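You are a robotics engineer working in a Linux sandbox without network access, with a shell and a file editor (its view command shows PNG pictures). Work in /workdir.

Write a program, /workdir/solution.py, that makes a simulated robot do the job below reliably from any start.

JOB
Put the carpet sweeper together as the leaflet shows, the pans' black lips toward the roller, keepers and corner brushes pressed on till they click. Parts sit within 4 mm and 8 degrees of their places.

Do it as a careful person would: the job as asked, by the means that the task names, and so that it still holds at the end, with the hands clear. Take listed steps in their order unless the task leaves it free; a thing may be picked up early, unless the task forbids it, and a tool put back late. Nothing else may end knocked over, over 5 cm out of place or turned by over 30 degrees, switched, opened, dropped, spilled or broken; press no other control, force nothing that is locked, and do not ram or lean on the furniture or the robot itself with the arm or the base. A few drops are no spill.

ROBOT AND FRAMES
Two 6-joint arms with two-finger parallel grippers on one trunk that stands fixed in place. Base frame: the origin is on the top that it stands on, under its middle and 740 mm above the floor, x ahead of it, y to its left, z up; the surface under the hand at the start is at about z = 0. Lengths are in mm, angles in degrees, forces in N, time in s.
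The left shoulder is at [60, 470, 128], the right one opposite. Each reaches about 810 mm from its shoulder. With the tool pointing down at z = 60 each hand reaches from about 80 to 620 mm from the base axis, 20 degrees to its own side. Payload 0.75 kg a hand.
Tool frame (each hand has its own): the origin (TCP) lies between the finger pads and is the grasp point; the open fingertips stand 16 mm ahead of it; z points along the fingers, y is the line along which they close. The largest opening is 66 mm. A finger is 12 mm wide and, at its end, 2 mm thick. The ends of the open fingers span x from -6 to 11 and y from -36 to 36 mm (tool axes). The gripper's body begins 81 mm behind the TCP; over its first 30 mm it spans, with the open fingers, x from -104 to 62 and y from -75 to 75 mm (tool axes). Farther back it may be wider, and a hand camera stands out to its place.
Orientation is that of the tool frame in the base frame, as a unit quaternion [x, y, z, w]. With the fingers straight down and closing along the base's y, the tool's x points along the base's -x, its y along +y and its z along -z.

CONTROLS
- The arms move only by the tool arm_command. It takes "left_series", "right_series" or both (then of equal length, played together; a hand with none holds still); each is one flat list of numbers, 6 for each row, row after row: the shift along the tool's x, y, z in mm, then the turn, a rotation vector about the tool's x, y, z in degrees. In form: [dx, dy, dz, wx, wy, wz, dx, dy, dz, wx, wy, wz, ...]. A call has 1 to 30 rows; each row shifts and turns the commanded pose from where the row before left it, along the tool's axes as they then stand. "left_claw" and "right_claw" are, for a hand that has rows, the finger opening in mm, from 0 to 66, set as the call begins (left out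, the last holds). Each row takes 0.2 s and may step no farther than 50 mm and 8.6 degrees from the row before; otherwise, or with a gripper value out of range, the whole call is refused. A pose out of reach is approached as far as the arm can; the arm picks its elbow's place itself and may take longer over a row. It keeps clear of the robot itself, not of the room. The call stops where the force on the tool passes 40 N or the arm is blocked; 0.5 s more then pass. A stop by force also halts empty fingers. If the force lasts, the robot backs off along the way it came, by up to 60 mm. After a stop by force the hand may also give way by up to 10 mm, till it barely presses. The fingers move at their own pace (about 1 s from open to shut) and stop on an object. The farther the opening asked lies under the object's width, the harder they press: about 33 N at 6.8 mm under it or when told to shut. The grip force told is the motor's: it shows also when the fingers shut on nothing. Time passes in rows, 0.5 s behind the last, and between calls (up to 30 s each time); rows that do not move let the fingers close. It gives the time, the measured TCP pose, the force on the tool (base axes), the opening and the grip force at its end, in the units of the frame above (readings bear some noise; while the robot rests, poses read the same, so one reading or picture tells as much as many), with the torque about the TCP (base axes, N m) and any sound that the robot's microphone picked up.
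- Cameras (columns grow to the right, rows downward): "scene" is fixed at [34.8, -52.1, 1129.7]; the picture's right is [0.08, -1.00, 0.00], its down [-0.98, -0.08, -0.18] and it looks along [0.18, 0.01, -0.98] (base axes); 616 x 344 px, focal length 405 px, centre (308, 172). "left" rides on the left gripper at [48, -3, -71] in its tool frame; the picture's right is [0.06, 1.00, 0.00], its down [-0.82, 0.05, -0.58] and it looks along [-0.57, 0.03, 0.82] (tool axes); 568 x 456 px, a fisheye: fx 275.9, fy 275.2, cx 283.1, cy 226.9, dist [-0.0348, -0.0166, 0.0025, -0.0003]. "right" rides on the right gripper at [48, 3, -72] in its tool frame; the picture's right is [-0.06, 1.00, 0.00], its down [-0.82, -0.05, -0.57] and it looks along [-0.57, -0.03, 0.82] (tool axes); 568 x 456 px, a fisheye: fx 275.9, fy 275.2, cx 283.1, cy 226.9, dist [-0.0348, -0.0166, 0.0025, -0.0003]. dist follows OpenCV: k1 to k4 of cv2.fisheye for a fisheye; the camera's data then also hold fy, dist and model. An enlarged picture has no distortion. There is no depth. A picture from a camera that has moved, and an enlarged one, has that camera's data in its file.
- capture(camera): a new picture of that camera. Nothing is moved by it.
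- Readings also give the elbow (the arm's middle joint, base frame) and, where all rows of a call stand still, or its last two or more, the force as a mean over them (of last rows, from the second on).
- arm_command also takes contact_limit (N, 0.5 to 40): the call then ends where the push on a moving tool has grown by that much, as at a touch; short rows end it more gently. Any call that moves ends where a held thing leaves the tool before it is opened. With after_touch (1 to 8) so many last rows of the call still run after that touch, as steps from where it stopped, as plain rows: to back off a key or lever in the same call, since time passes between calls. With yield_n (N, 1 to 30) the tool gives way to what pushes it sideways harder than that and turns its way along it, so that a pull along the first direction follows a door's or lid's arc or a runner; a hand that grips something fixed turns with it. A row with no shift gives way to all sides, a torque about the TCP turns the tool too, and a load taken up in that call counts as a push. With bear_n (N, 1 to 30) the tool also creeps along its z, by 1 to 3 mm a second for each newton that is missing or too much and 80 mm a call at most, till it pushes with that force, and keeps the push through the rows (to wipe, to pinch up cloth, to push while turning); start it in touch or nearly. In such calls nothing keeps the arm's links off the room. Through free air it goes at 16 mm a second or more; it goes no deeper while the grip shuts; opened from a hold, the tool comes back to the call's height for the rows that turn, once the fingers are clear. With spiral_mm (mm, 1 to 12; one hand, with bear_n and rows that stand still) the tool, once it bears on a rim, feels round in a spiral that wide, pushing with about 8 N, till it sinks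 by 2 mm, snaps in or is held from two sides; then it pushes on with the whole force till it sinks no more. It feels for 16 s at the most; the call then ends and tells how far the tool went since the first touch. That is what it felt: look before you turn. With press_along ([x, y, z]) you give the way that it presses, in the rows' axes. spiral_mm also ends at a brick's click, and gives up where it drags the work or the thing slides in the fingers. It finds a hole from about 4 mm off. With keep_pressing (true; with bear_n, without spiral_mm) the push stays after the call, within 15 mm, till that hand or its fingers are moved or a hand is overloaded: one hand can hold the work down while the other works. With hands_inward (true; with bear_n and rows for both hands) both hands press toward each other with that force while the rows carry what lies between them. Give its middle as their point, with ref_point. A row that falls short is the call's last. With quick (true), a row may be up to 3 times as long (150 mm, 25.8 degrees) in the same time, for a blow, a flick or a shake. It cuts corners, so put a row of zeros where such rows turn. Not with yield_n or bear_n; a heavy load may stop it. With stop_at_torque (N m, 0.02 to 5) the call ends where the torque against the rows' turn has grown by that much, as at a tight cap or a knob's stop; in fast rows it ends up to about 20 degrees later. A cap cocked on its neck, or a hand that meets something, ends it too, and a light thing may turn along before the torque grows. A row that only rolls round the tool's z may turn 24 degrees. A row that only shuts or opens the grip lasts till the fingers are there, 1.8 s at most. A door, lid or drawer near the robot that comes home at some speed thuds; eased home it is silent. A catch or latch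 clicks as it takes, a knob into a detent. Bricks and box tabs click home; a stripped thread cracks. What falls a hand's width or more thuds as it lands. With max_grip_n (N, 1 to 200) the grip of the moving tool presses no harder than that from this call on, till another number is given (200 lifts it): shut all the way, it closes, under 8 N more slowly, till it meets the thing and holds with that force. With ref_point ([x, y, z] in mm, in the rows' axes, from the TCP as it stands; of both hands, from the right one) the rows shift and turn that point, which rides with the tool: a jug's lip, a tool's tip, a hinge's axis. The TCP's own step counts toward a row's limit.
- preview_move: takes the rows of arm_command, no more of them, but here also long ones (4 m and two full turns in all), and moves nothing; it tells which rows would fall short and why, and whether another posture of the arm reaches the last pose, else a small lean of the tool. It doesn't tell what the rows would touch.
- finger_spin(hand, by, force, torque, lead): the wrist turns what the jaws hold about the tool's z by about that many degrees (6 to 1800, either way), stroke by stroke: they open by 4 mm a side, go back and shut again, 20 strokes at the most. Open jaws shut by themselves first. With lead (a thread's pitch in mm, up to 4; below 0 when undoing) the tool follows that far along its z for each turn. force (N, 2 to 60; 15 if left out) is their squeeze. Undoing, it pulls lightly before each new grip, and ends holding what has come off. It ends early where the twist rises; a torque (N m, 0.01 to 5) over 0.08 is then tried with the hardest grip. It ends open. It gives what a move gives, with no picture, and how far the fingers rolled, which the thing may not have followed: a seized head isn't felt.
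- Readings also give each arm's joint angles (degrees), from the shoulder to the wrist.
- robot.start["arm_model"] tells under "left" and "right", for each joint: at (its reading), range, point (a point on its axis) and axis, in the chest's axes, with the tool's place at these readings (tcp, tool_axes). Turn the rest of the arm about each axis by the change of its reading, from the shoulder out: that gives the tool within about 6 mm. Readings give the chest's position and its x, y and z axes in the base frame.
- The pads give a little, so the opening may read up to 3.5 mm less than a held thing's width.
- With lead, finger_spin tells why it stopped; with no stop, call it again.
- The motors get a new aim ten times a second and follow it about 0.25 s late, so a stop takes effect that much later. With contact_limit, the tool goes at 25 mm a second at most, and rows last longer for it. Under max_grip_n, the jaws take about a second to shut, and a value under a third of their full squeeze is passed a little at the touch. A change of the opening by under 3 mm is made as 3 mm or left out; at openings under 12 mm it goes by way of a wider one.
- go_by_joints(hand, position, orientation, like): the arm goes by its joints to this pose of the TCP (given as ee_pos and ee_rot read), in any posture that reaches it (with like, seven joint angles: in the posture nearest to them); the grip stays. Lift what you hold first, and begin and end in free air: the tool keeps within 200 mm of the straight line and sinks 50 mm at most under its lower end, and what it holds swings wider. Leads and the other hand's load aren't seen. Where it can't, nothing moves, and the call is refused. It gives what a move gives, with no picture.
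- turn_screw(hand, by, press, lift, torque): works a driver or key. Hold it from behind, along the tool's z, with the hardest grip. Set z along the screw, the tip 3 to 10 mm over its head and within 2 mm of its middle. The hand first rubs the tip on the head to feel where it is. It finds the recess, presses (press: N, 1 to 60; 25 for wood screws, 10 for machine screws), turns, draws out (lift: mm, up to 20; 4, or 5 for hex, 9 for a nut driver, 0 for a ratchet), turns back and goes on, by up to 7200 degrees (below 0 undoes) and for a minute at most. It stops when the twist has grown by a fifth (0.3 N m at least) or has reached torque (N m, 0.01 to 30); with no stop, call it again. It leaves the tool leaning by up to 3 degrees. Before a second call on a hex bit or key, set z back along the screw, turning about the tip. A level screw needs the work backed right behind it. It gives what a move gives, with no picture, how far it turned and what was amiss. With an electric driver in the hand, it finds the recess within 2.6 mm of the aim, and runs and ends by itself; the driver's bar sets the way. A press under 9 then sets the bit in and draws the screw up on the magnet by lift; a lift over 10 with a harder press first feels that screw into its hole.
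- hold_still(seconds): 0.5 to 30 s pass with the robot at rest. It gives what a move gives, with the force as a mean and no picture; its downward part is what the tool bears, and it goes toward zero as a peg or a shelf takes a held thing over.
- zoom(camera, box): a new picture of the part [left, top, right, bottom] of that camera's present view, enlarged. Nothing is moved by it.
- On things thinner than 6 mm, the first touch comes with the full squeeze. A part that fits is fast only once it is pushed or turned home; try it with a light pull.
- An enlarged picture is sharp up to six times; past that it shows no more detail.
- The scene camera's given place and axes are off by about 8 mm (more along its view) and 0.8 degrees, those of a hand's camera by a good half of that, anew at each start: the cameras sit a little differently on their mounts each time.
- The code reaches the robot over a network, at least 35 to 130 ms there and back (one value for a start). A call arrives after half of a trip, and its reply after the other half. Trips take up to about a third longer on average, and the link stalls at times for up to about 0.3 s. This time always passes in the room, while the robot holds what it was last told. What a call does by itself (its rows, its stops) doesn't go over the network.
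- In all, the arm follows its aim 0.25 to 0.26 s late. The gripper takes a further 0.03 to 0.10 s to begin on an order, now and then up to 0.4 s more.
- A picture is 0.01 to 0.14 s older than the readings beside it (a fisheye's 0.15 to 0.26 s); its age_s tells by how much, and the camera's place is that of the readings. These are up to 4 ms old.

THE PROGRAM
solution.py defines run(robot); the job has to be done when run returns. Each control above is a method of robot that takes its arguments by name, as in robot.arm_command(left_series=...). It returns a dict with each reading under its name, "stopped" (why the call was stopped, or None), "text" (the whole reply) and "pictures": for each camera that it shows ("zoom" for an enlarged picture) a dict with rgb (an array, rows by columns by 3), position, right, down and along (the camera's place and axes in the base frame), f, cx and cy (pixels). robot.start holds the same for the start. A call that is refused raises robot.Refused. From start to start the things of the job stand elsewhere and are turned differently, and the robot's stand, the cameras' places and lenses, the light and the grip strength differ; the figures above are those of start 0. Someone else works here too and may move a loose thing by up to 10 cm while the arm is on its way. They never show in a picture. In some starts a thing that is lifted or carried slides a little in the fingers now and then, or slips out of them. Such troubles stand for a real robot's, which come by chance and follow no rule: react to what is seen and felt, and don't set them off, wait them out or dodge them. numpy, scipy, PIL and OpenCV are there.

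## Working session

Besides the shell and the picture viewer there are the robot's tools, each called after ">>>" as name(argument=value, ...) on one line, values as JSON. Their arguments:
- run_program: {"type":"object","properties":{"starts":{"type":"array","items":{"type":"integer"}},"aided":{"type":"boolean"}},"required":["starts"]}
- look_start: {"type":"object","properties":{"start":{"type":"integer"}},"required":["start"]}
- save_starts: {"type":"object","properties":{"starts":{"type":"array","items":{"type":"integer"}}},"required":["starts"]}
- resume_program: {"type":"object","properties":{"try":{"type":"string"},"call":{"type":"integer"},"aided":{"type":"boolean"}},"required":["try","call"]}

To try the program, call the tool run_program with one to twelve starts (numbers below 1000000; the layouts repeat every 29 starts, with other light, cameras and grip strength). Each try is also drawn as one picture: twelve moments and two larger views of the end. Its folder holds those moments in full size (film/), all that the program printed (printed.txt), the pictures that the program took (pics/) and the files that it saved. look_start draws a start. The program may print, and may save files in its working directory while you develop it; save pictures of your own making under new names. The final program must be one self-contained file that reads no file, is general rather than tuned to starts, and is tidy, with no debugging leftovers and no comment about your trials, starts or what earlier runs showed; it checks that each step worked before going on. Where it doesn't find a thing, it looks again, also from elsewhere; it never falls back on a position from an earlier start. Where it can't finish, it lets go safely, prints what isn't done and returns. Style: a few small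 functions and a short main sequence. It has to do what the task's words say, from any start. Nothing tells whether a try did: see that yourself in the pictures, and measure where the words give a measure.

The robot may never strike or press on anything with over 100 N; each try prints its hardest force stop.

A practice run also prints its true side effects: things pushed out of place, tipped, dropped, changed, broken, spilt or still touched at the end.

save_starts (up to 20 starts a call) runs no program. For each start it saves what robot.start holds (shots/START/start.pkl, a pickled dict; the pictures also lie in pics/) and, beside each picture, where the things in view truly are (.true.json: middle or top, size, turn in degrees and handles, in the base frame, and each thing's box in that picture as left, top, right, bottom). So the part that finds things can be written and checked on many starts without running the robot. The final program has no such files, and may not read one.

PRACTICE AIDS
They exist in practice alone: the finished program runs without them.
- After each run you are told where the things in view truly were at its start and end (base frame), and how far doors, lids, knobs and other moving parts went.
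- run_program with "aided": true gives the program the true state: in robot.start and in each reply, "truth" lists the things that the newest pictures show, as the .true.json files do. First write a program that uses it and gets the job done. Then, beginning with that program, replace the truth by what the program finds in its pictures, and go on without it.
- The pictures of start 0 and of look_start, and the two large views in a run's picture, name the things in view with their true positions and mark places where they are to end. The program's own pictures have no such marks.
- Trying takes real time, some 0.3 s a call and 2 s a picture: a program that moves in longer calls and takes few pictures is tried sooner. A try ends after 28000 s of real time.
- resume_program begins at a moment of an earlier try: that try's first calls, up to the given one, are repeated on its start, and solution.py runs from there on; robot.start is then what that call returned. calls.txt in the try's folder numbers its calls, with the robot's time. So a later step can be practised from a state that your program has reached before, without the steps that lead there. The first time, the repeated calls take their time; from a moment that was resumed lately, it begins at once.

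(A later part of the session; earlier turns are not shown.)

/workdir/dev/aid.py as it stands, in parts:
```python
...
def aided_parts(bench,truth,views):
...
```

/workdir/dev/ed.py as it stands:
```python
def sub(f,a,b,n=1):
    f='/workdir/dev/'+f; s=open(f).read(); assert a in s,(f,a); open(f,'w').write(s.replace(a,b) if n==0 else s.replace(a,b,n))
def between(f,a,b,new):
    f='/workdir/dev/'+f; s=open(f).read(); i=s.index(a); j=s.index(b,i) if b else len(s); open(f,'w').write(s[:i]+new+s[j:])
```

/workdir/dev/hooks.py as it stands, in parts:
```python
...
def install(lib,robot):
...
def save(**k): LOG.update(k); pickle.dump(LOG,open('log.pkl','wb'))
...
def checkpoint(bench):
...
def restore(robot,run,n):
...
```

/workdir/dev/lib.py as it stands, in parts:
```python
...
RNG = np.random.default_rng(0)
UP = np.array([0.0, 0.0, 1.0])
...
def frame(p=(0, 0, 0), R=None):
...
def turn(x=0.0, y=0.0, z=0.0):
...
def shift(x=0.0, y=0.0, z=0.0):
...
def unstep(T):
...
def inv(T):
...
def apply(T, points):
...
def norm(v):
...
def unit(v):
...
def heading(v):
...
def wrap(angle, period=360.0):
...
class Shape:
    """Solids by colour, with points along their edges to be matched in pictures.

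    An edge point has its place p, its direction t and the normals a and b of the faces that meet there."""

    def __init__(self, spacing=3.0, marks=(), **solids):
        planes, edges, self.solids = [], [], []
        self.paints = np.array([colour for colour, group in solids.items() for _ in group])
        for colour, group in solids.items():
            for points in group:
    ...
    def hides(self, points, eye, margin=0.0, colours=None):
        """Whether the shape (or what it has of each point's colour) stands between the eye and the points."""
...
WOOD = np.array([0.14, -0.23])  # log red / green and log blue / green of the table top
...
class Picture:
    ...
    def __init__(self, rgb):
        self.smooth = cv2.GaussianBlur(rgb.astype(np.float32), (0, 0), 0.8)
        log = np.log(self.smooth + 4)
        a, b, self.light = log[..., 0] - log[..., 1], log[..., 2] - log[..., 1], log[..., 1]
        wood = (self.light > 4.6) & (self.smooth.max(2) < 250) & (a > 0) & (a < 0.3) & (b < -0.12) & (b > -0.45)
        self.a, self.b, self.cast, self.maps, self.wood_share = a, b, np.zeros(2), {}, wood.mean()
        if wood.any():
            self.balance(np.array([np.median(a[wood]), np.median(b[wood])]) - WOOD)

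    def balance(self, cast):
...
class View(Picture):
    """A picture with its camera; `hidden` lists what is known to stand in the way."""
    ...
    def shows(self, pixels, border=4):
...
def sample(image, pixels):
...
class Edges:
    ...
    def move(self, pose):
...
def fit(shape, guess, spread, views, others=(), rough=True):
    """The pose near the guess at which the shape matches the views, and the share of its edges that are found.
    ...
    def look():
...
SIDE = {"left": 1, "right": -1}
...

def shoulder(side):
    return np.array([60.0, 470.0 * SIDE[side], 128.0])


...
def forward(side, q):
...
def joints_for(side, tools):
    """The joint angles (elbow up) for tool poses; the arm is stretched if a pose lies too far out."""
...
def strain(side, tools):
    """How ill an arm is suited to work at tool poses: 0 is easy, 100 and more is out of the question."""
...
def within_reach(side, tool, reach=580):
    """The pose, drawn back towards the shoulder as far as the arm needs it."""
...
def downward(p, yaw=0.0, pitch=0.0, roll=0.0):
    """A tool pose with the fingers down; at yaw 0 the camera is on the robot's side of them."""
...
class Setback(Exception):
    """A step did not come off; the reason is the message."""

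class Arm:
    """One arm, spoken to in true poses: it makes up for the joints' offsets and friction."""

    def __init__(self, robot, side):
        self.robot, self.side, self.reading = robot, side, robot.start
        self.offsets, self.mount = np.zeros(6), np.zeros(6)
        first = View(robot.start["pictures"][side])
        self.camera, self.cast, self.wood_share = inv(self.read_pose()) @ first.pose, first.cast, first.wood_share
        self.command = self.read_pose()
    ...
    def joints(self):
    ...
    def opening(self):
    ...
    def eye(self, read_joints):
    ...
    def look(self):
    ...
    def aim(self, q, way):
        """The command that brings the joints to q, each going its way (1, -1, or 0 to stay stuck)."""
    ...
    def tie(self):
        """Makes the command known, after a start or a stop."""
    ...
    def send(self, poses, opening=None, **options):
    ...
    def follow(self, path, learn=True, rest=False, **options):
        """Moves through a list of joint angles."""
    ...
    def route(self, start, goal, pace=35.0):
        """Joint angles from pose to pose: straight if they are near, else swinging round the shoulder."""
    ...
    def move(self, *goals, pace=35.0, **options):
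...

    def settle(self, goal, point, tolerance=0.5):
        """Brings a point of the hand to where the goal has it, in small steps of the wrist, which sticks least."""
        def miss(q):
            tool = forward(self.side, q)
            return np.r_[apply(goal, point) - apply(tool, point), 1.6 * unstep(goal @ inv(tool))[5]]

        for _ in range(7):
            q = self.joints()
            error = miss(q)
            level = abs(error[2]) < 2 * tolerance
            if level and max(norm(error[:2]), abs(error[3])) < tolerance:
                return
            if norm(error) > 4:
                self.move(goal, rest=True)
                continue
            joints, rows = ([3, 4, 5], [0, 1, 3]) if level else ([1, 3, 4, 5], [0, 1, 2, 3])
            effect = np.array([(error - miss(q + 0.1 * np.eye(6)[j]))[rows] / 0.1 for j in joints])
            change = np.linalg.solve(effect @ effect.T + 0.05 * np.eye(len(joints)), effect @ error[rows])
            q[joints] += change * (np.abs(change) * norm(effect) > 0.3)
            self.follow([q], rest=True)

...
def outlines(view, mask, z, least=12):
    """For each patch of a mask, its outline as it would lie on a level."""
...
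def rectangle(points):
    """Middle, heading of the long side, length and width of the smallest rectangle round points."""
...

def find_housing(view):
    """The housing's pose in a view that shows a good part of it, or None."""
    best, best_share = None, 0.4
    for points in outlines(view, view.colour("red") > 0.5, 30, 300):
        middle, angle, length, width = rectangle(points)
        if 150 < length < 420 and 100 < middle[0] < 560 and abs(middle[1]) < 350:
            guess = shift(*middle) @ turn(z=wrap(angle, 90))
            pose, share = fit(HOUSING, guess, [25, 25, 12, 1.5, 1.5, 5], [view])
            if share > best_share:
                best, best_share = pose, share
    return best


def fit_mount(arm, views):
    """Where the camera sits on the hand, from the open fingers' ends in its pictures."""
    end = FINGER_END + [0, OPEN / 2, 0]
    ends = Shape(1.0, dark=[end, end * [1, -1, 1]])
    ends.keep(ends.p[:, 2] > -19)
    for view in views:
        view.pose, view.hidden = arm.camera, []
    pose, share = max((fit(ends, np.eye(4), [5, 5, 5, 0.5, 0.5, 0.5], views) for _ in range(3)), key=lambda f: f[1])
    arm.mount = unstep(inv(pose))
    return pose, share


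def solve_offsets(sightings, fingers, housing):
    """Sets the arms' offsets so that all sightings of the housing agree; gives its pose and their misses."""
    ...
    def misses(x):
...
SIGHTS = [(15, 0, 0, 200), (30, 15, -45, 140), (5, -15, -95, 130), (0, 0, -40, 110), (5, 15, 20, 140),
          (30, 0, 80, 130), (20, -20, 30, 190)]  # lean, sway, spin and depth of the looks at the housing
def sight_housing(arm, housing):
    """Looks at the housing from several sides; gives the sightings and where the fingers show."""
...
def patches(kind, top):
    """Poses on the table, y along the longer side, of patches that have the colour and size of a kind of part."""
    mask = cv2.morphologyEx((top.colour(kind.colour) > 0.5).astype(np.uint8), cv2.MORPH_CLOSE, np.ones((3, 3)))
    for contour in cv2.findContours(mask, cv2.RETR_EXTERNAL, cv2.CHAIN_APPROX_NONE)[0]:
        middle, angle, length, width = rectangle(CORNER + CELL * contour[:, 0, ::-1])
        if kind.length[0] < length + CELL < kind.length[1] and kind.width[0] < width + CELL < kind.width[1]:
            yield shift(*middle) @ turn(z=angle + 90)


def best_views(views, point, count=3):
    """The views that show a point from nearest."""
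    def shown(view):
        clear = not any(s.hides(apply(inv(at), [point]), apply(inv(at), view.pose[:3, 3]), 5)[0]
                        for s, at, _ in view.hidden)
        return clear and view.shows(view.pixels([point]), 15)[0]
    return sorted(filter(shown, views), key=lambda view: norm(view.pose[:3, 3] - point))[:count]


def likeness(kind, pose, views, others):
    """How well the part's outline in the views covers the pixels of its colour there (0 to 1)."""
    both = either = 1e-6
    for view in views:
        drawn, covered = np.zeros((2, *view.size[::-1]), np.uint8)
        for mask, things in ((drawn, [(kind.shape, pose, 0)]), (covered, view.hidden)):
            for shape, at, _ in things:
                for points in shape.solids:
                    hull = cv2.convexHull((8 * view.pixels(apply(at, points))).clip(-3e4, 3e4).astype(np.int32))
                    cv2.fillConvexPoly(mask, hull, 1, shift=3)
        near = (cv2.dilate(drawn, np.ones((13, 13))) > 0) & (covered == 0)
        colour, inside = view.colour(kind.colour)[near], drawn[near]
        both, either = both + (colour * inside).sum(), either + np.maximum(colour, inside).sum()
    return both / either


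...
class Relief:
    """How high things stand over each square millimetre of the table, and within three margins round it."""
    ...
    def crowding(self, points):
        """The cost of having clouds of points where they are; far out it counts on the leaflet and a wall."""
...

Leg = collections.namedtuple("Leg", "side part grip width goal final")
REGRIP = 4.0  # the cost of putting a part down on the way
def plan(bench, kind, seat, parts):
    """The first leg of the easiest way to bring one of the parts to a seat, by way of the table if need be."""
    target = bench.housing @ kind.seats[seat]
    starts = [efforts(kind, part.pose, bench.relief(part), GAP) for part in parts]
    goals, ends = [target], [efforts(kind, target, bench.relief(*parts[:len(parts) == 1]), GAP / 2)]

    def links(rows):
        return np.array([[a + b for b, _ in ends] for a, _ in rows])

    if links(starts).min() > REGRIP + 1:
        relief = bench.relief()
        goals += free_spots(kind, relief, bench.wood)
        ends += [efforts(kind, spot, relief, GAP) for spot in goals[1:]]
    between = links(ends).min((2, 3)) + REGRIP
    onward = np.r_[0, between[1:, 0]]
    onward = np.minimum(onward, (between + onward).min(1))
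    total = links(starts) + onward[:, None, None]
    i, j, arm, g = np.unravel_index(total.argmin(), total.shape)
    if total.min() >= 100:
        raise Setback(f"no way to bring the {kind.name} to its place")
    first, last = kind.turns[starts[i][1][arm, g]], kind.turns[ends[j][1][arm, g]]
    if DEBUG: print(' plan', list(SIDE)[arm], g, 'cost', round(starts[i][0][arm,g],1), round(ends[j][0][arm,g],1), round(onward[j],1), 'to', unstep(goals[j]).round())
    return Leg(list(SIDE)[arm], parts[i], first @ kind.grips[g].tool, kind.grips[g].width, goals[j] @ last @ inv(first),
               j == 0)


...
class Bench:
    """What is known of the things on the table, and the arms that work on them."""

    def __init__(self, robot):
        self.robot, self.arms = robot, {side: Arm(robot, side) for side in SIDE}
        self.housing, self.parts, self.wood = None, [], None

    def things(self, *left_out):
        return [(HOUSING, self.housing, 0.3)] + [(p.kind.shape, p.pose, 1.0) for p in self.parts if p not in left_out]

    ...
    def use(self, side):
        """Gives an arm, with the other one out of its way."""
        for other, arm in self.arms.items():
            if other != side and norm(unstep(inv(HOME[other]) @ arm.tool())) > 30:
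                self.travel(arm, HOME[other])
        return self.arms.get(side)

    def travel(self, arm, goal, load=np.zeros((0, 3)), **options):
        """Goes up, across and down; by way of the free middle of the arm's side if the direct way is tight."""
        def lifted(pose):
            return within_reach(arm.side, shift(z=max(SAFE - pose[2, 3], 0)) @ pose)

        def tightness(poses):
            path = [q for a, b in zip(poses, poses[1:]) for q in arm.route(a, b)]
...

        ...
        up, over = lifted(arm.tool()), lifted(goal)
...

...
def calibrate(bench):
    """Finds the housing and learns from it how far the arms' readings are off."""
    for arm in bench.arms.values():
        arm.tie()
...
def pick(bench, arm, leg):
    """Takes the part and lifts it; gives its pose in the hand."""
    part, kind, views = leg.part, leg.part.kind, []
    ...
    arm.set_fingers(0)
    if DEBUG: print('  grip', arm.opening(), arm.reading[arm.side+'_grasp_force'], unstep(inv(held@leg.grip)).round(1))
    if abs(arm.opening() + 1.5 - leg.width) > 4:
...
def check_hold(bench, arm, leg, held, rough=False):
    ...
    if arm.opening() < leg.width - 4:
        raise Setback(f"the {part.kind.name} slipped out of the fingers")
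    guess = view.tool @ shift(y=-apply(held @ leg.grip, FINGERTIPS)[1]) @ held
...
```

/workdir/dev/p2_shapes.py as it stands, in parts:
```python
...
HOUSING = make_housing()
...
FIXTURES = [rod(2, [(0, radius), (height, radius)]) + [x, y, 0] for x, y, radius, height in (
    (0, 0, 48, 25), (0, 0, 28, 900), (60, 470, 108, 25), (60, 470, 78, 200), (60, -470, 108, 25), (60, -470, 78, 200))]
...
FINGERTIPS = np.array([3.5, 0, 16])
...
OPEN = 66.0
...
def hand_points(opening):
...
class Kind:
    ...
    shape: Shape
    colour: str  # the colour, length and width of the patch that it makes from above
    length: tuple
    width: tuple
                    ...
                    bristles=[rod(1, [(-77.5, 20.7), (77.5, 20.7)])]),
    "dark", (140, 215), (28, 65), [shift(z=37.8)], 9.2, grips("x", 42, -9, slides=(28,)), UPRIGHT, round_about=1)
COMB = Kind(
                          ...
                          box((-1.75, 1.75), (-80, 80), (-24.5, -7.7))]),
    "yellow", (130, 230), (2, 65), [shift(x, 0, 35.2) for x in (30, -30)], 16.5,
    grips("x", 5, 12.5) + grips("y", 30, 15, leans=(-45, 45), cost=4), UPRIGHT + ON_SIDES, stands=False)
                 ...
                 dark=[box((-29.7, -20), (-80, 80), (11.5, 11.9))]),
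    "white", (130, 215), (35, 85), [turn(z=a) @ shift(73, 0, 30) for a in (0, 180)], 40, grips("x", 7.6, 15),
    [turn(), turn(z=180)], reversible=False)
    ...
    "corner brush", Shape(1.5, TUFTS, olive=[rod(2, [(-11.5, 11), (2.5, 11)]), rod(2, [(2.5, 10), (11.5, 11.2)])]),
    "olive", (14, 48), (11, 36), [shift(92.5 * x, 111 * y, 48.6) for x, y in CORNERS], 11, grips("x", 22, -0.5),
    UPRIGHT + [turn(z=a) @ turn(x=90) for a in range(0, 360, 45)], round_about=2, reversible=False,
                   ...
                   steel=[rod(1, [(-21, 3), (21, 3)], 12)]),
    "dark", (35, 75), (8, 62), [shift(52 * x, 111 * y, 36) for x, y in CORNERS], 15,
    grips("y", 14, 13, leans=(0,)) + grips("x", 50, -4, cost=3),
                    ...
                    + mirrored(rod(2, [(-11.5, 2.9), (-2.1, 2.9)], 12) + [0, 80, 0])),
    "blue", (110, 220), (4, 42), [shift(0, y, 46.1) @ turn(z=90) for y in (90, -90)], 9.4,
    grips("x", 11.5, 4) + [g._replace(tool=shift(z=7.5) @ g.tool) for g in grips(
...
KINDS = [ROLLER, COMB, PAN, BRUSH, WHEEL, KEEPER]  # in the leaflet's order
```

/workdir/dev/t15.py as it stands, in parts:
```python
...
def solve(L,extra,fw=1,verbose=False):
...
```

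View /workdir/out/a.png

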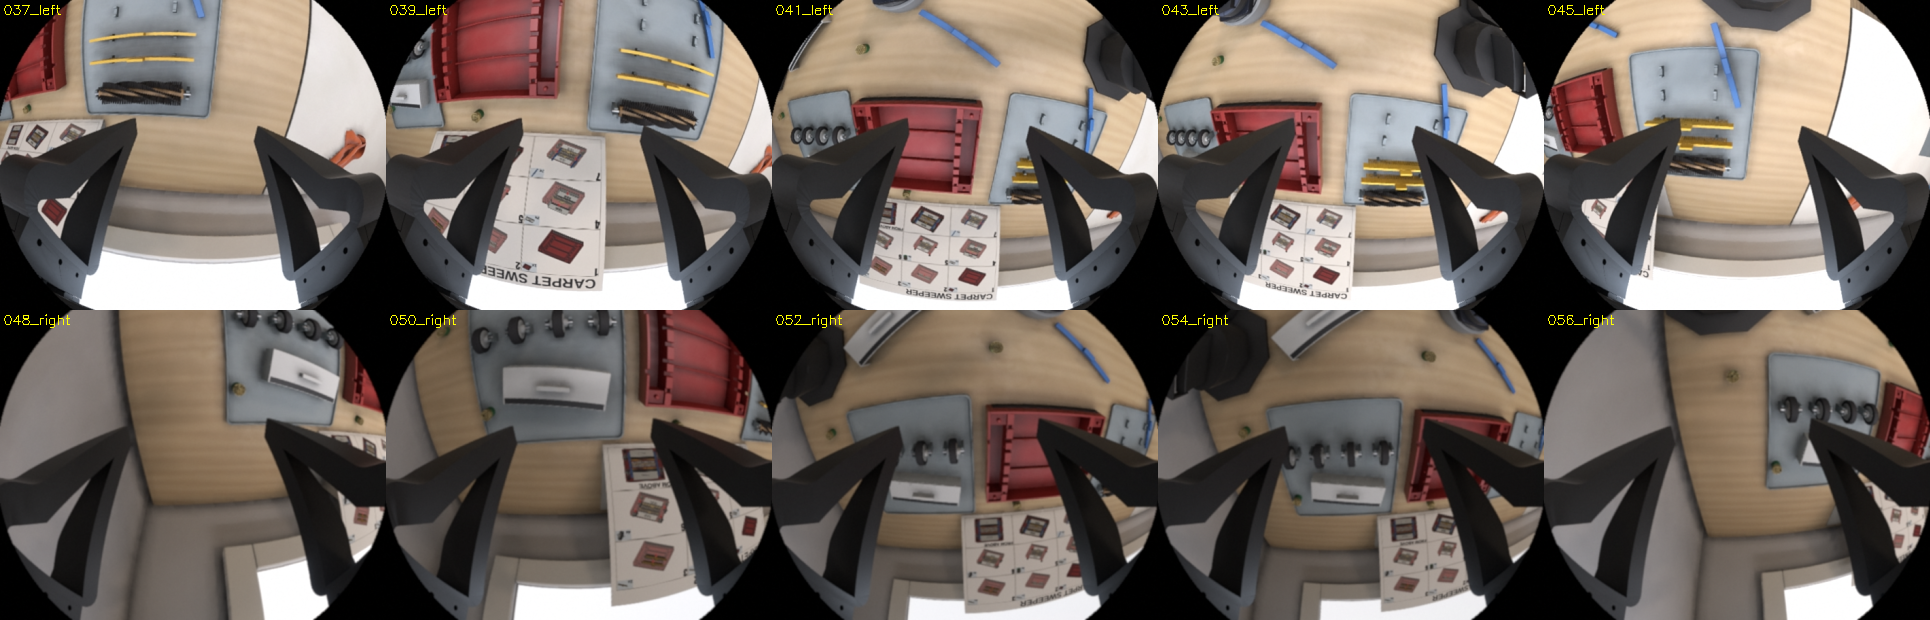

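View /workdir/out/b.png

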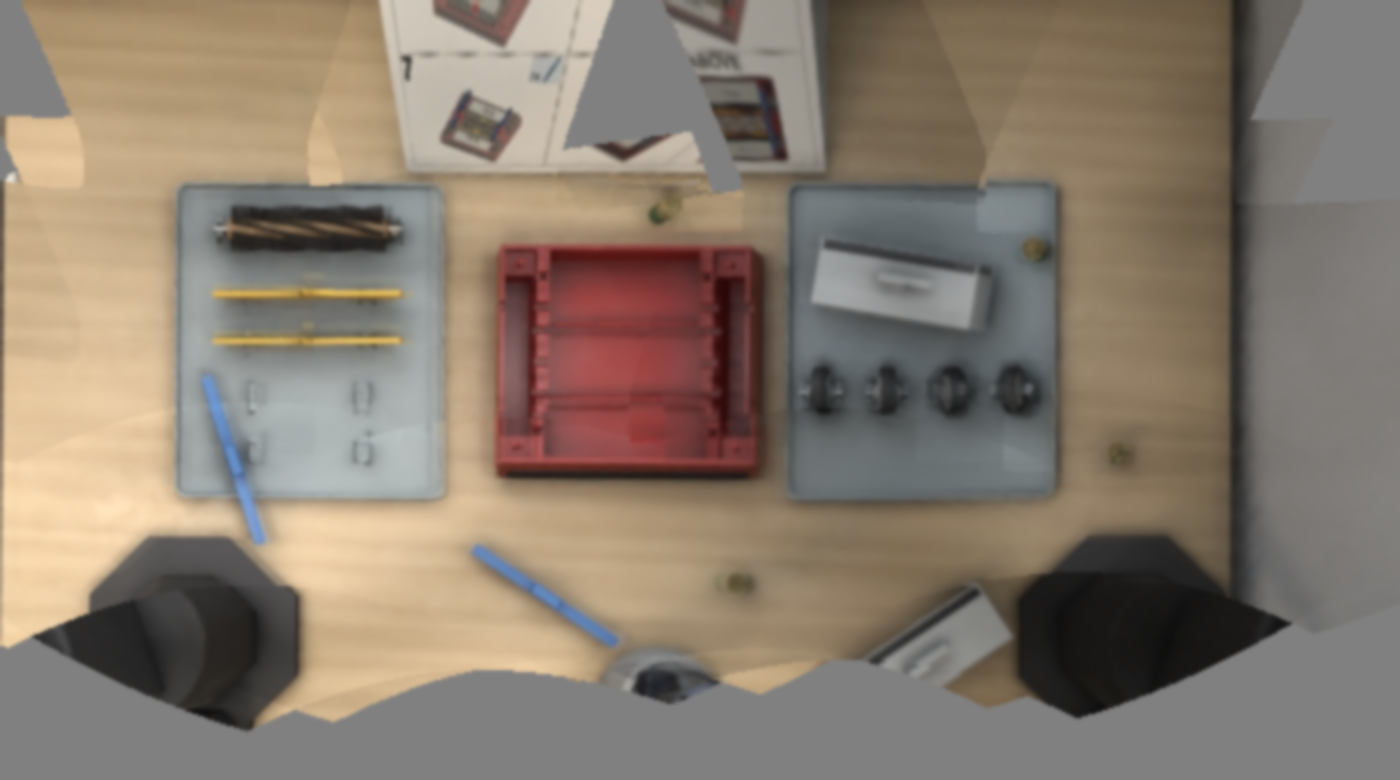

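```bash
cd /workdir/dev; export OMP_NUM_THREADS=1 OPENBLAS_NUM_THREADS=1; python3 - <<'E'
from ed import *
# ---- arm
between('p5_arm.py','    def settle(self',None,'''    def effects(self, point):
        """How a point of the hand shifts, and the hand turns about the vertical, per degree of each joint."""
        q, tool = self.joints(), self.tool()
        return np.array([offset(tool, forward(self.side, q + 0.1 * joint), point) / 0.1 for joint in np.eye(6)])

    def nudge(self, error, point, joints):
        """The change of these joints that takes up an error; without the shoulder, the height is left as it is."""
        rows = [0, 1, 2, 3] if 1 in joints else [0, 1, 3]
        effect, change = self.effects(point)[joints][:, rows], np.zeros(6)
        change[joints] = np.linalg.solve(effect @ effect.T + 0.05 * np.eye(len(joints)), effect @ error[rows])
        change[joints] *= np.abs(change[joints]) * norm(effect) > 0.3
        return change

    def settle(self, goal, point, tolerance=0.5):
        """Brings a point of the hand to where the goal has it, in small steps of the wrist, which sticks least."""
        for _ in range(8):
            error = offset(self.tool(), goal, point)
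            level = abs(error[2]) < 2 * tolerance
            if level and max(norm(error[:2]), abs(error[3])) < tolerance:
                return
            if norm(error) > 4.5:
                self.move(goal, rest=True)
            else:
                self.follow([self.joints() + self.nudge(error, point, [1, 3, 4, 5][int(level):])], rest=True)

    def lower(self, drop, point):
        """Goes straight down, or till the hand or its load meets something.

        The shoulder alone leads at first, as joints that break loose one after the other would swerve."""
        q, first = self.joints(), self.nudge(np.array([0, 0, -min(drop, 8), 0]), point, [1, 3, 4, 5])
        rest = self.route(forward(self.side, q + first), shift(z=-drop) @ self.tool(), 4) if drop > 8 else []
        try:
            self.follow([q + first * f for f in (0.3, 0.65, 1)] + rest, learn=False, contact_limit=10)
        except Setback as why:
            if DEBUG: print('  touch', self.reading[self.side + '_force'])

    def press(self, force):
        """Pushes straight down with the fingertips, and eases off again."""
        q, lean = self.joints(), -force * np.degrees(self.effects(FINGERTIPS)[:, 2]) / 1000 / STIFFNESS
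        for shares in ((0.4, 0.8, 1, 1, 1), (0.5, 0.15)):
            self.send([self.aim(q + share * lean, np.zeros(6, int)) for share in shares])
            if DEBUG: print('  push', force, offset(forward(self.side, q), self.tool(), FINGERTIPS).round(1), self.reading[self.side + '_force'])

    def set_fingers(self, opening):
        self.send([self.command], opening)
''')
sub('p5_arm.py','''class Arm:''','''def offset(tool, goal, point):
    """How far a point of the hand has to go to a goal, and its turn about the vertical as the way of a part's end."""
    return np.r_[apply(goal, point) - apply(tool, point), 1.6 * unstep(goal @ inv(tool))[5]]


class Arm:''')
sub('p4_kin.py','''

def shoulder(''','''STIFFNESS = np.array([4.8, 4.8, 4.0, 1.2, 1.2, 1.2])  # N m per degree that a joint is held back


def shoulder(''')
sub('p3_vision.py','''        self.a, self.b, self.cast, self.maps, self.wood_share = a, b, np.zeros(2), {}, wood.mean()
        if wood.any():
            self.balance(np.array([np.median(a[wood]), np.median(b[wood])]) - WOOD)
''','''        self.a, self.b, self.cast, self.maps, self.wood_share = a, b, np.zeros(2), {}, wood.mean()
        if wood.any():
            self.balance(np.array([np.median(a[wood]), np.median(b[wood])]) - WOOD)
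''')
# ---- housing search: both quarter turns
between('p6_cal.py','def find_housing','def fit_mount','''def find_housing(view, contents=()):
    """The housing's pose in a view that shows a good part of it, or None."""
    best, best_share = None, 0.4
    for points in outlines(view, view.colour("red") > 0.5, 30, 300):
        middle, angle, length, width = rectangle(points)
        if 150 < length < 420 and 100 < middle[0] < 560 and abs(middle[1]) < 350:
            for quarter in (0, 90):
                guess = shift(*middle) @ turn(z=wrap(angle + quarter, 180))
                pose, share = fit(HOUSING, guess, [25, 25, 12, 1.5, 1.5, 5], [view])
                if share > best_share:
                    best, best_share = shift(*pose[:2, 3]) @ turn(z=heading(pose[:2, 0])), share
    return best


''')
sub('p6_cal.py','def find_housing(view, contents=()):','def find_housing(view):')
E
cat > p7_find.py <<'E'


# ---------------------------------------------------------------- finding the parts

CELL, CORNER, EXTENT = 2.0, np.array([-120.0, -740.0]), np.array([820.0, 1400.0])  # the mapped part of the table


@dataclasses.dataclass(eq=False)
class Part:
    kind: Kind
    pose: np.ndarray
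    seat: int = None  # which of its kind's seats it lies in
    clicked: bool = False


def from_above(views, colour, level):
    """How much of a colour the views show at each cell of a level; the view from most nearly above counts most."""
    grid = np.stack(np.meshgrid(*(np.arange(a, a + b, CELL) for a, b in zip(CORNER, EXTENT)), level, indexing="ij"), -1)
    points, total, weights = grid.reshape(-1, 3), 0, 1e-5
    for view in views:
        clear = 1 - silhouette(view, view.hidden)
        clear[int(0.66 * len(clear)):] = 0
        pixels = view.pixels(points)
        weight = (unit(view.pose[:3, 3] - points)[:, 2] ** 24 * view.shows(pixels)).reshape(grid.shape[:2])
        pixels = pixels.reshape(*weight.shape, 2)
        weight *= sample(cv2.erode(clear, np.ones((11, 11))), pixels)
        total, weights = total + weight * sample(view.colour(colour), pixels), weights + weight
    return total / weights


def silhouette(view, things):
    mask = np.zeros(view.size[::-1], np.uint8)
    for shape, pose, _ in things:
        for points in shape.solids:
            outline = cv2.convexHull((8 * view.pixels(apply(pose, points))).clip(-3e4, 3e4).astype(np.int32))
            cv2.fillConvexPoly(mask, outline, 1, shift=3)
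    return mask


def patches(kind, views):
    """Poses on the table, y along the longer side, of patches that have the colour and size of a kind of part."""
    mask = (from_above(views, kind.colour, kind.level) > 0.45).astype(np.uint8)
    mask = cv2.morphologyEx(mask, cv2.MORPH_CLOSE, np.ones((3, 3)))
    for contour in cv2.findContours(mask, cv2.RETR_EXTERNAL, cv2.CHAIN_APPROX_NONE)[0]:
        middle, angle, length, width = rectangle(CORNER + CELL * contour[:, 0, ::-1])
        if kind.length[0] < length + CELL < kind.length[1] and kind.width[0] < width + CELL < kind.width[1]:
            yield shift(*middle) @ turn(z=angle + 90)


def best_views(views, point, count=2):
    """The views that show a point from nearest."""
    def shown(view):
        clear = not any(s.hides(apply(inv(at), [point]), apply(inv(at), view.pose[:3, 3]), 5)[0]
                        for s, at, _ in view.hidden)
        return clear and view.shows(view.pixels([point]), 15)[0]
    return sorted(filter(shown, views), key=lambda view: norm(view.pose[:3, 3] - point))[:count]


def likeness(kind, pose, views):
    """How well the part's outline in the views covers the pixels of its colour there (0 to 1)."""
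    both = either = 1e-6
    for view in views:
        drawn = silhouette(view, [(kind.shape, pose, 0)])
        near = (cv2.dilate(drawn, np.ones((13, 13))) > 0) & (silhouette(view, view.hidden) == 0)
        colour, inside = view.colour(kind.colour)[near], drawn[near]
        both, either = both + (colour * inside).sum(), either + np.maximum(colour, inside).sum()
    return both / (either + 1)


def recognise(kind, patch, views):
    """How well a part of this kind explains a patch, and the pose in which it does so best."""
    views, best = best_views(views, patch[:3, 3] + 20 * UP), (0.0, patch)
    for rest in kind.rests:
        guess = shift(z=3) @ patch @ rest
        pose, share = fit(kind.shape, guess, kind.spread(guess, (6, 6, 3), (1.5, 1.5, 6)), views)
        score = share * likeness(kind, pose, views)
        if score > best[0]:
            best = score, pose
    return best


def spot(bench, kind, views):
    """Adds the missing parts of a kind that the views show to the bench; tells whether all are known now."""
    def new(pose):
        near = norm(pose[:2, 3] - np.array([p.pose[:2, 3] for p in bench.of(kind)] + [[0, 0]]))
        return near.min() > 22

    found = [recognise(kind, patch, views) for patch in patches(kind, views) if new(patch)]
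    if DEBUG: print(' spot', kind.name, [(round(s, 2), p[:3, 3].round().tolist()) for s, p in found])
    for score, pose in sorted(found, key=lambda find: -find[0]):
        if score > 0.15 and new(pose) and len(bench.of(kind)) < len(kind.seats):
            bench.parts.append(Part(kind, pose))
    return len(bench.of(kind)) == len(kind.seats)
DEBUG=0
E
python3 - <<'E'
from ed import *
sub('p2_shapes.py','''    colour: str  # the colour, length and width of the patch that it makes from above
''','''    colour: str  # the colour, level, length and width of the patch that it makes from above
    level: float
''')
for a,b in (('"dark", (140','"dark", 32, (140'),('"yellow", (130','"yellow", 35, (130'),('"white", (130','"white", 40, (130'),('"olive", (14','"olive", 22, (14'),('"dark", (35','"dark", 40, (35'),('"blue", (110','"blue", 14, (110')): sub('p2_shapes.py',a,b)
sub('p8_plan.py','''Leg = collections''','''def easiest(relief, tools, costs, opening, sides=SIDE):
    """The arm and the one of the tool poses that cost least, strain and crowding counted in."""
    costs = costs + np.array([relief.crowding(apply(tool, hand_points(opening))) for tool in tools])
    totals = np.array([costs + strain(side, tools) for side in sides])
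    arm, i = np.unravel_index(totals.argmin(), totals.shape)
    return list(sides)[arm], tools[i]


def slants(point, leans):
    """Poses at a point with z pointing down, at all headings and these leans, and the cost of each lean."""
    yaws, leans = np.array(list(itertools.product(range(0, 360, 15), leans))).T
    return np.array([downward(point, yaw, lean) for yaw, lean in zip(yaws, leans)]), leans


Leg = collections''')
E
cat > p9_job.py <<'E'


# ---------------------------------------------------------------- the bench and looking about on it

GAP, SAFE = 6.0, 165.0  # room between an open finger and the part; the height at which the hands travel
HOME = {side: downward([300, 470 * sign, 240]) for side, sign in SIDE.items()}
LOOKOUTS = [(480, 480), (480, 280), (480, 90), (290, 130), (70, 120), (70, 290), (280, 320), (260, 520)]


class Bench:
    """What is known of the things on the table, and the arms that work on them."""

    def __init__(self, robot):
        self.robot, self.arms = robot, {side: Arm(robot, side) for side in SIDE}
        self.housing, self.back, self.parts, self.wood = None, None, [], None

    def of(self, kind):
        return [part for part in self.parts if part.kind is kind]

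    def things(self, *left_out):
        return [(HOUSING, self.housing, 0.3)] + [(p.kind.shape, p.pose, 1.0) for p in self.parts if p not in left_out]

    def relief(self, *left_out):
        solids = [apply(pose, points) for shape, pose, _ in self.things(*left_out) for points in shape.solids]
        return Relief(solids + FIXTURES, self.back)

    def use(self, side):
        """Gives an arm, with the other one out of its way."""
        for other, arm in self.arms.items():
            if other != side and norm(unstep(inv(HOME[other]) @ arm.tool())) > 30:
                self.travel(arm, HOME[other])
        return self.arms.get(side)

    def travel(self, arm, goal, load=np.zeros((0, 3)), **options):
        """Goes up, across and down; by way of the free middle of the arm's side if the direct way is tight."""
        def lifted(pose):
            return within_reach(arm.side, shift(z=max(SAFE - pose[2, 3], 0)) @ pose)

        def tightness(poses):
            path = [q for a, b in zip(poses, poses[1:]) for q in arm.route(a, b)]
            return max(relief.crowding(apply(forward(arm.side, q), points)) for q in path)

        relief, points = self.relief(), np.vstack([hand_points(OPEN), load])
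        up, over = lifted(arm.tool()), lifted(goal)
        middle = [frame([260, 230 * SIDE[arm.side], 210], pose[:3, :3]) for pose in (up, over)]
        way = min([[up, over], [up, middle[0], over], [up, middle[1], over], [up, *middle, over]],
                  key=lambda poses: tightness(poses) + 0.1 * len(poses))
        arm.move(*way, goal, **options)

    def look_at(self, x, y, distance=300, sides=SIDE):
        """A hand's view of a place on the table, from above as nearly as may be."""
        sights, leans = slants([x, y, 20], range(-30, 31, 10))
        tools = sights @ shift(z=-distance) @ turn(y=10) @ shift(-48, 0, 71)
        side, tool = easiest(self.relief(), tools, (leans / 20) ** 2 + 0.2 * tools[:, 0, 0], OPEN, sides)
        arm = self.use(side)
        self.travel(arm, tool, opening=OPEN)
        return arm.look()

    def survey(self, wobble=0):
        """Views of the whole table."""
        places = [(side, np.multiply(place, [1, SIDE[side]])) for side in SIDE for place in LOOKOUTS]
        views = [self.look_at(*place + RNG.uniform(-wobble, wobble, 2), sides=[side]) for side, place in places]
        self.wood = from_above(views, "wood", 0) > 0.5
        return views

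    def follow_housing(self, view, rough=True):
        """Corrects the housing's pose by a hand's view; tells whether it shows there."""
        for spread in [[2, 2, 2, 0.4, 0.4, 0.7], [5, 5, 3, 0.7, 0.7, 2], [14, 14, 4, 0.7, 0.7, 4]][rough:]:
            pose, share = fit(HOUSING, self.housing, spread, [view], self.things()[1:], spread[0] > 2)
            if DEBUG: print('  housing', round(share,2), unstep(inv(self.housing)@pose).round(1))
            if share > 0.5:
                self.move_housing(pose)
                return True
        return False

    def move_housing(self, pose):
        for part in self.parts:
            if part.seat is not None:
                part.pose = pose @ inv(self.housing) @ part.pose
        self.housing = pose

    def housing_in_scene(self):
        """Where the scene camera shows the housing; the hands draw back if they hide it."""
        for back in (0, 80):
            for arm in self.arms.values():
                arm.move(within_reach(arm.side, shift(z=max(200 - arm.tool()[2, 3], 0)) @ arm.tool()),
                         shift(-back / 2, SIDE[arm.side] * back / 2) @ HOME[arm.side])
            pose = find_housing(View(self.robot.capture(camera="scene")["pictures"]["scene"]))
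            if pose is not None:
                return pose
        raise GiveUp("the housing was not found")


def calibrate(bench):
    """Finds the housing and learns from it how far the arms' readings are off."""
    for arm in bench.arms.values():
        arm.tie()
    for _ in range(3):
        housing, sightings, fingers = bench.housing_in_scene(), [], {}
        for arm in bench.arms.values():
            seen, fingers[arm] = sight_housing(arm, housing)
            sightings += seen
            arm.move(HOME[arm.side])
        moved = norm(unstep(inv(housing) @ bench.housing_in_scene()))
        if DEBUG: print('moved', moved, len(sightings))
        if moved < 4 and len(sightings) > 1.5 * len(SIGHTS):
            bench.housing, misses = solve_offsets(sightings, fingers, housing)
            bench.back = bench.housing[0, 3] + 150
            if DEBUG: print('cal', misses.round(1))
            if np.median(misses) < 2.5:
                return
    raise GiveUp("the hands' cameras do not agree on the housing")


def look_for(bench, kind, near=None):
    """Finds the missing parts of a kind: round the place where one was last seen, or else all over the table."""
    if near is not None:
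        views = []
        for dx, dy in ((0, 0), (-70, -70), (70, 70), (-70, 70), (70, -70)):
            views.append(bench.look_at(np.clip(near[0] + dx, 60, 520), np.clip(near[1] + dy, -540, 540)))
            if spot(bench, kind, views):
                return
    for wobble in (0, 40):
        if spot(bench, kind, bench.survey(wobble)):
            return


# ---------------------------------------------------------------- the work

def sight(bench, part, view, moves, turns, rough=True):
    """Corrects a part's pose by a view; tells whether it shows there."""
    guess, kind = part.pose, part.kind
    pose, share = fit(kind.shape, guess, kind.spread(guess, moves, turns), [view], bench.things(part), rough)
    if DEBUG: print('  part', round(share,2), round(likeness(kind, pose, [view]),2), unstep(inv(guess)@pose).round(1))
    if share > 0.5:
        part.pose = pose
    return share > 0.5


def pick(bench, arm, leg):
    """Takes the part and lifts it; gives its pose in the hand."""
    part, name = leg.part, leg.part.kind.name
    bench.travel(arm, within_reach(arm.side, part.pose @ leg.grip @ shift(15, 0, -100)), opening=OPEN)
    if not sight(bench, part, arm.look(), (5, 5, 2), (0.7, 0.7, 3)):
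        raise Setback(f"the {name} is not where it was")
    arm.move(part.pose @ leg.grip @ shift(z=-50), opening=leg.width + 2 * GAP)
    if not sight(bench, part, arm.look(), (2, 2, 2.5), (0.5, 0.5, 1), rough=False):
        raise Setback(f"the {name} has been moved")
    arm.move(part.pose @ leg.grip, pace=10, rest=True)
    if not sight(bench, part, arm.look(), (1.5, 1.5, 1.5), (0.4, 0.4, 0.7), rough=False):
        raise Setback(f"the {name} is not between the fingers")
    arm.settle(part.pose @ leg.grip, FINGERTIPS, 0.7)
    held = inv(arm.tool()) @ part.pose
    arm.set_fingers(0)
    if DEBUG: print('  grip', arm.opening(), arm.reading[arm.side+'_grasp_force'], unstep(inv(held@leg.grip)).round(1))
    if abs(arm.opening() + 1.2 - leg.width) > 3:
        raise Setback(f"the fingers missed the {name}")
    arm.move(shift(z=45) @ arm.tool(), pace=10)
    return held


def check_hold(bench, arm, leg, held):
    """Looks at the held part; gives its pose in the hand, and the view."""
    part, view = leg.part, arm.look()
    guess = part.pose = view.tool @ shift(y=-apply(held @ leg.grip, FINGERTIPS)[1]) @ held
    if arm.opening() < leg.width - 4:
        raise Setback(f"the {part.kind.name} slipped out of the fingers")
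    for moves, turns, rough, least in (((1, 0.3, 1), (0.7, 1, 0.4), False, 0.68), ((5, 0.3, 5), (2, 10, 2), True, 0.45)):
        pose, share = fit(part.kind.shape, guess, part.kind.spread(held, moves, turns), [view], bench.things(part), rough)
        if DEBUG: print('  held', round(share,2), unstep(inv(guess)@pose).round(1), arm.opening())
        if share > least:
            part.pose = pose
            break
    return inv(view.tool) @ part.pose, view


def let_go(arm, width):
    """Opens a little, so that the fingers do not wedge, and draws back to where the camera shows the part."""
    arm.set_fingers(min(max(width + GAP, 12), OPEN))
    arm.move(within_reach(arm.side, arm.tool() @ shift(z=-30), 595), pace=10)
    arm.move(within_reach(arm.side, arm.tool() @ shift(10, 0, -55)), opening=OPEN)


def put_down(bench, arm, leg, held):
    """Sets the held part on the table, to be taken anew."""
    part = leg.part
    bench.travel(arm, within_reach(arm.side, shift(z=30) @ leg.goal @ inv(held)), apply(held, part.kind.shape.p[::10]))
    held, _ = check_hold(bench, arm, leg, held)
    arm.move(shift(z=5) @ leg.goal @ inv(held), pace=8, rest=True)
    arm.lower(apply(arm.tool() @ held, [0, 0, 0])[2] - leg.goal[2, 3] + 3, held[:3, 3])
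    part.pose = arm.tool() @ held
    if DEBUG: print('  down', unstep(inv(leg.goal)@part.pose).round(1), arm.reading[arm.side+'_force'])
    let_go(arm, leg.width)
    if not sight(bench, part, arm.look(), (3, 3, 1), (1, 1, 2)):
        raise Setback(f"the {part.kind.name} did not stay where it was put")


FEELERS = [(0, 0), (0, 0), (1, 0), (-1, 0), (0, 1), (0, -1), (1.8, 0), (-1.8, 0)]  # the aim's offsets, try by try


def insert(bench, arm, leg, held, seat):
    """Lowers the held part into its seat; where it stays on the rim, lifts it and aims anew."""
    part, kind = leg.part, leg.part.kind

    def goal(height, feeler=(0, 0)):
        return bench.housing @ shift(*feeler, height) @ seat @ inv(held)

    def approach(height, rough):
        nonlocal held
        held, view = check_hold(bench, arm, leg, held)
        return bench.follow_housing(view, rough)

    near = False
    for feeler in FEELERS:
        if not near:
            bench.travel(arm, within_reach(arm.side, goal(60)), apply(held, kind.shape.p[::10]))
            near = approach(60, True)
        if near:
            arm.move(goal(kind.depth + 4), pace=10, rest=True)
            near = approach(4, False)
        if not near:
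            bench.move_housing(bench.housing_in_scene())
            continue
        arm.settle(goal(kind.depth + 3, feeler), held[:3, 3])
        if DEBUG: print('  hover', unstep(inv(goal(0)@held)@arm.tool()@held).round(1))
        arm.lower(arm.tool()[2, 3] - goal(-2)[2, 3], held[:3, 3])
        if DEBUG: print('  down', unstep(inv(goal(0)@held)@arm.tool()@held).round(1), arm.reading[arm.side+'_force'])
        approach(0, False)
        error = unstep(inv(bench.housing @ seat) @ part.pose)
        if DEBUG: print('  seat', error.round(1))
        if error[2] < min(kind.depth - 5, 6):
            break
    let_go(arm, leg.width)


def check_seat(bench, part, seat, view):
    """Whether a view shows the part in its seat."""
    bench.follow_housing(view)
    if not sight(bench, part, view, (2, 2, 3), (2, 2, 2)):
        return False
    errors = [unstep(inv(bench.housing @ part.kind.seats[seat] @ spin) @ part.pose) for spin in part.kind.turns]
    error = min(errors, key=lambda e: norm(e[3:]))
    if DEBUG: print('  left', error.round(1))
    return norm(error[:3]) < 3.6 and norm(error[3:] * part.kind.free) < 6


def press_home(bench, arm, part):
    """Presses on the part with the shut fingers, harder each time, till it clicks."""
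    for force in (18, 24, 30):
        for stud in part.kind.studs:
            tools, leans = slants(apply(part.pose, stud), range(-30, 31, 5))
            tools = np.array([tool @ shift(*-FINGERTIPS) @ shift(x=lean / 6) for tool, lean in zip(tools, leans)])
            roll = np.abs(joints_for(arm.side, tools)[:, 5] - arm.joints()[5])
            _, touch = easiest(bench.relief(part), tools, (leans / 20) ** 2 + roll / 200, 0, [arm.side])
            above = within_reach(arm.side, shift(z=45) @ touch)
            arm.move(above, shift(z=7) @ touch, pace=15, opening=0, rest=True)
            arm.settle(shift(z=5) @ touch, FINGERTIPS, 0.8)
            arm.lower(7.9, FINGERTIPS)
            if DEBUG: print('  tips', offset(touch, arm.tool(), FINGERTIPS).round(1), arm.reading[arm.side+'_force'], touch[:3,2].round(2))
            arm.press(force)
            arm.move(above, pace=15)
        if "snap" in " ".join(arm.heard):
            part.clicked = True
            return


def bring(bench, leg, seat):
    """Carries out one leg of a part's way to a seat."""
    part, arm = leg.part, bench.use(leg.side)
    goal = inv(bench.housing) @ leg.goal
    held = pick(bench, arm, leg)
    if not leg.final:
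        return put_down(bench, arm, leg, held)
    arm.heard.clear()
    insert(bench, arm, leg, held, goal)
    if not check_seat(bench, part, seat, arm.look()):
        raise Setback(f"the {part.kind.name} does not lie in its place")
    part.seat = seat
    if part.kind.studs:
        press_home(bench, arm, part)


def fill_seat(bench, kind, seat):
    """Fits a part into a seat; after a setback it lets go, looks for the part afresh and tries again."""
    for _ in range(10):
        if DEBUG: print(kind.name, seat, bench.robot.n); checkpoint(bench)
        loose = [part for part in bench.of(kind) if part.seat is None]
        if not loose:
            look_for(bench, kind)
            loose = [part for part in bench.of(kind) if part.seat is None]
        if not loose:
            raise GiveUp(f"a {kind.name} was not found")
        leg = plan(bench, kind, seat, loose)
        try:
            bring(bench, leg, seat)
        except Setback as why:
            print(f"{kind.name}: {why}; looking again")
            let_go(bench.arms[leg.side], leg.width + GAP)
            bench.parts.remove(leg.part)
            look_for(bench, kind, leg.part.pose[:2, 3])
        if leg.part.seat is not None and leg.part in bench.parts:
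            return
    raise GiveUp(f"a {kind.name} would not go into its place")
E
python3 - <<'E'
from ed import *
sub('p5_arm.py','''def offset(''','''class GiveUp(Exception):
    """The job cannot be finished; the reason is the message."""


def offset(''')
sub('p8_plan.py','raise Setback(f"no way','raise GiveUp(f"no way')
E
./build.sh; cat > /workdir/solution.py <<'E'
import sys; sys.path.insert(0,'/workdir/dev')
import hooks,lib,aid,traceback
from lib import *
lib.DEBUG=1; lib.checkpoint=hooks.checkpoint
RESUME=None
def run(robot):
    robot=hooks.install(lib,robot); sys.stdout=open('out.txt','w',1)
    try:
        if RESUME: bench=hooks.restore(robot,*RESUME)
        else:
            bench=Bench(robot); calibrate(bench); views=bench.survey(); aid.aided_parts(bench,robot.start['truth'],views)
        for kind in KINDS:
            for seat in range(len(kind.seats)):
                if not any(p.seat==seat for p in bench.of(kind)): fill_seat(bench,kind,seat)
        bench.use(None); print('DONE')
    except Exception: traceback.print_exc(file=sys.stdout)
    hooks.save(H=bench.housing,arms={h:(a.offsets,a.mount,a.camera) for h,a in bench.arms.items()}); sys.stdout=sys.__stdout__
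E
cat > t25.py <<'E'
import lib,hooks,time
from lib import *
class R: n=0
b=hooks.restore(R(),'019_start7',56); b.back=490
for side in SIDE:
  for x,y in LOOKOUTS:
    t=time.time(); y*=SIDE[side]
    sights, leans = slants([x, y, 20], range(-30, 31, 10))
    tools = sights @ shift(z=-300) @ turn(y=10) @ shift(-48, 0, 71)
    s, tool = easiest(b.relief(), tools, (leans / 20) ** 2 + 0.2 * tools[:, 0, 0], OPEN, [side])
    print(x,y,tool[:3,3].round(),apply(tool,[48,0,-71]).round(),tool[:3,2].round(2),joints_for(s,tool).round(),strain(s,tool).round(1),b.relief().crowding(apply(tool,hand_points(OPEN))),round(time.time()-t,2))
E
python3 t25.py
```

```text
480 480 [463. 450. 242.] [480. 480. 320.] [ 0.09  0.15 -0.98] [ -7.   6.  81.   9.  90. 113.] 0.0 0.0 0.11
480 280 [463. 310. 242.] [480. 280. 320.] [ 0.09 -0.15 -0.98] [ -19.    9.   76.   -7.   87. -139.] 0.2 0.0 0.1
480 90 [452. 195. 216.] [453. 189. 302.] [ 0.13 -0.48 -0.87] [ -26.   10.   85.  -24.   67. -125.] 0.0 0.0 0.09
290 130 [307. 160. 242.] [290. 130. 320.] [-0.09 -0.15 -0.98] [ -47.    5.   82.  -10.   90. -107.] 0.0 0.0 0.1
70 120 [105. 120. 242.] [ 70. 120. 320.] [-0.17  0.   -0.98] [-77.  -0.  88. -10.  94. -78.] 0.0 0.0 0.11
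70 290 [122. 238. 232.] [107. 253. 315.] [-0.24  0.24 -0.94] [-69. -11. 104.  -8. 106. -25.] 0.2 0.0 0.09
280 320 [315. 320. 242.] [280. 320. 320.] [-0.17  0.   -0.98] [-27.  -6.  95.  -5. 100. -28.] 0.0 0.0 0.1
260 520 [312. 468. 232.] [297. 483. 315.] [-0.24  0.24 -0.94] [ -9. -10. 103.  12. 104.  37.] 0.1 0.0 0.09
480 -480 [ 463. -450.  242.] [ 480. -480.  320.] [ 0.09 -0.15 -0.98] [   7.    6.   81.   -9.   90. -113.] 0.0 0.0 0.09
480 -280 [ 463. -310.  242.] [ 480. -280.  320.] [ 0.09  0.15 -0.98] [ 19.   9.  76.   7.  87. 139.] 0.2 0.0 0.09
480 -90 [ 452. -195.  216.] [ 453. -189.  302.] [ 0.13  0.48 -0.87] [ 26.  10.  85.  24.  67. 125.] 0.0 0.0 0.1
290 -130 [ 307. -160.  242.] [ 290. -130.  320.] [-0.09  0.15 -0.98] [ 47.   5.  82.  10.  90. 107.] 0.0 0.0 0.09
70 -120 [ 105. -120.  242.] [  70. -120.  320.] [-0.17  0.   -0.98] [77. -0. 88. 10. 94. 78.] 0.0 0.0 0.09
70 -290 [ 122. -238.  232.] [ 107. -253.  315.] [-0.24 -0.24 -0.94] [ 69. -11. 104.   8. 106.  25.] 0.2 0.0 0.08
280 -320 [ 315. -320.  242.] [ 280. -320.  320.] [-0.17  0.   -0.98] [ 27.  -6.  95.   5. 100.  28.] 0.0 0.0 0.09
260 -520 [ 312. -468.  232.] [ 297. -483.  315.] [-0.24 -0.24 -0.94] [  9. -10. 103. -12. 104. -37.] 0.1 0.0 0.08
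```

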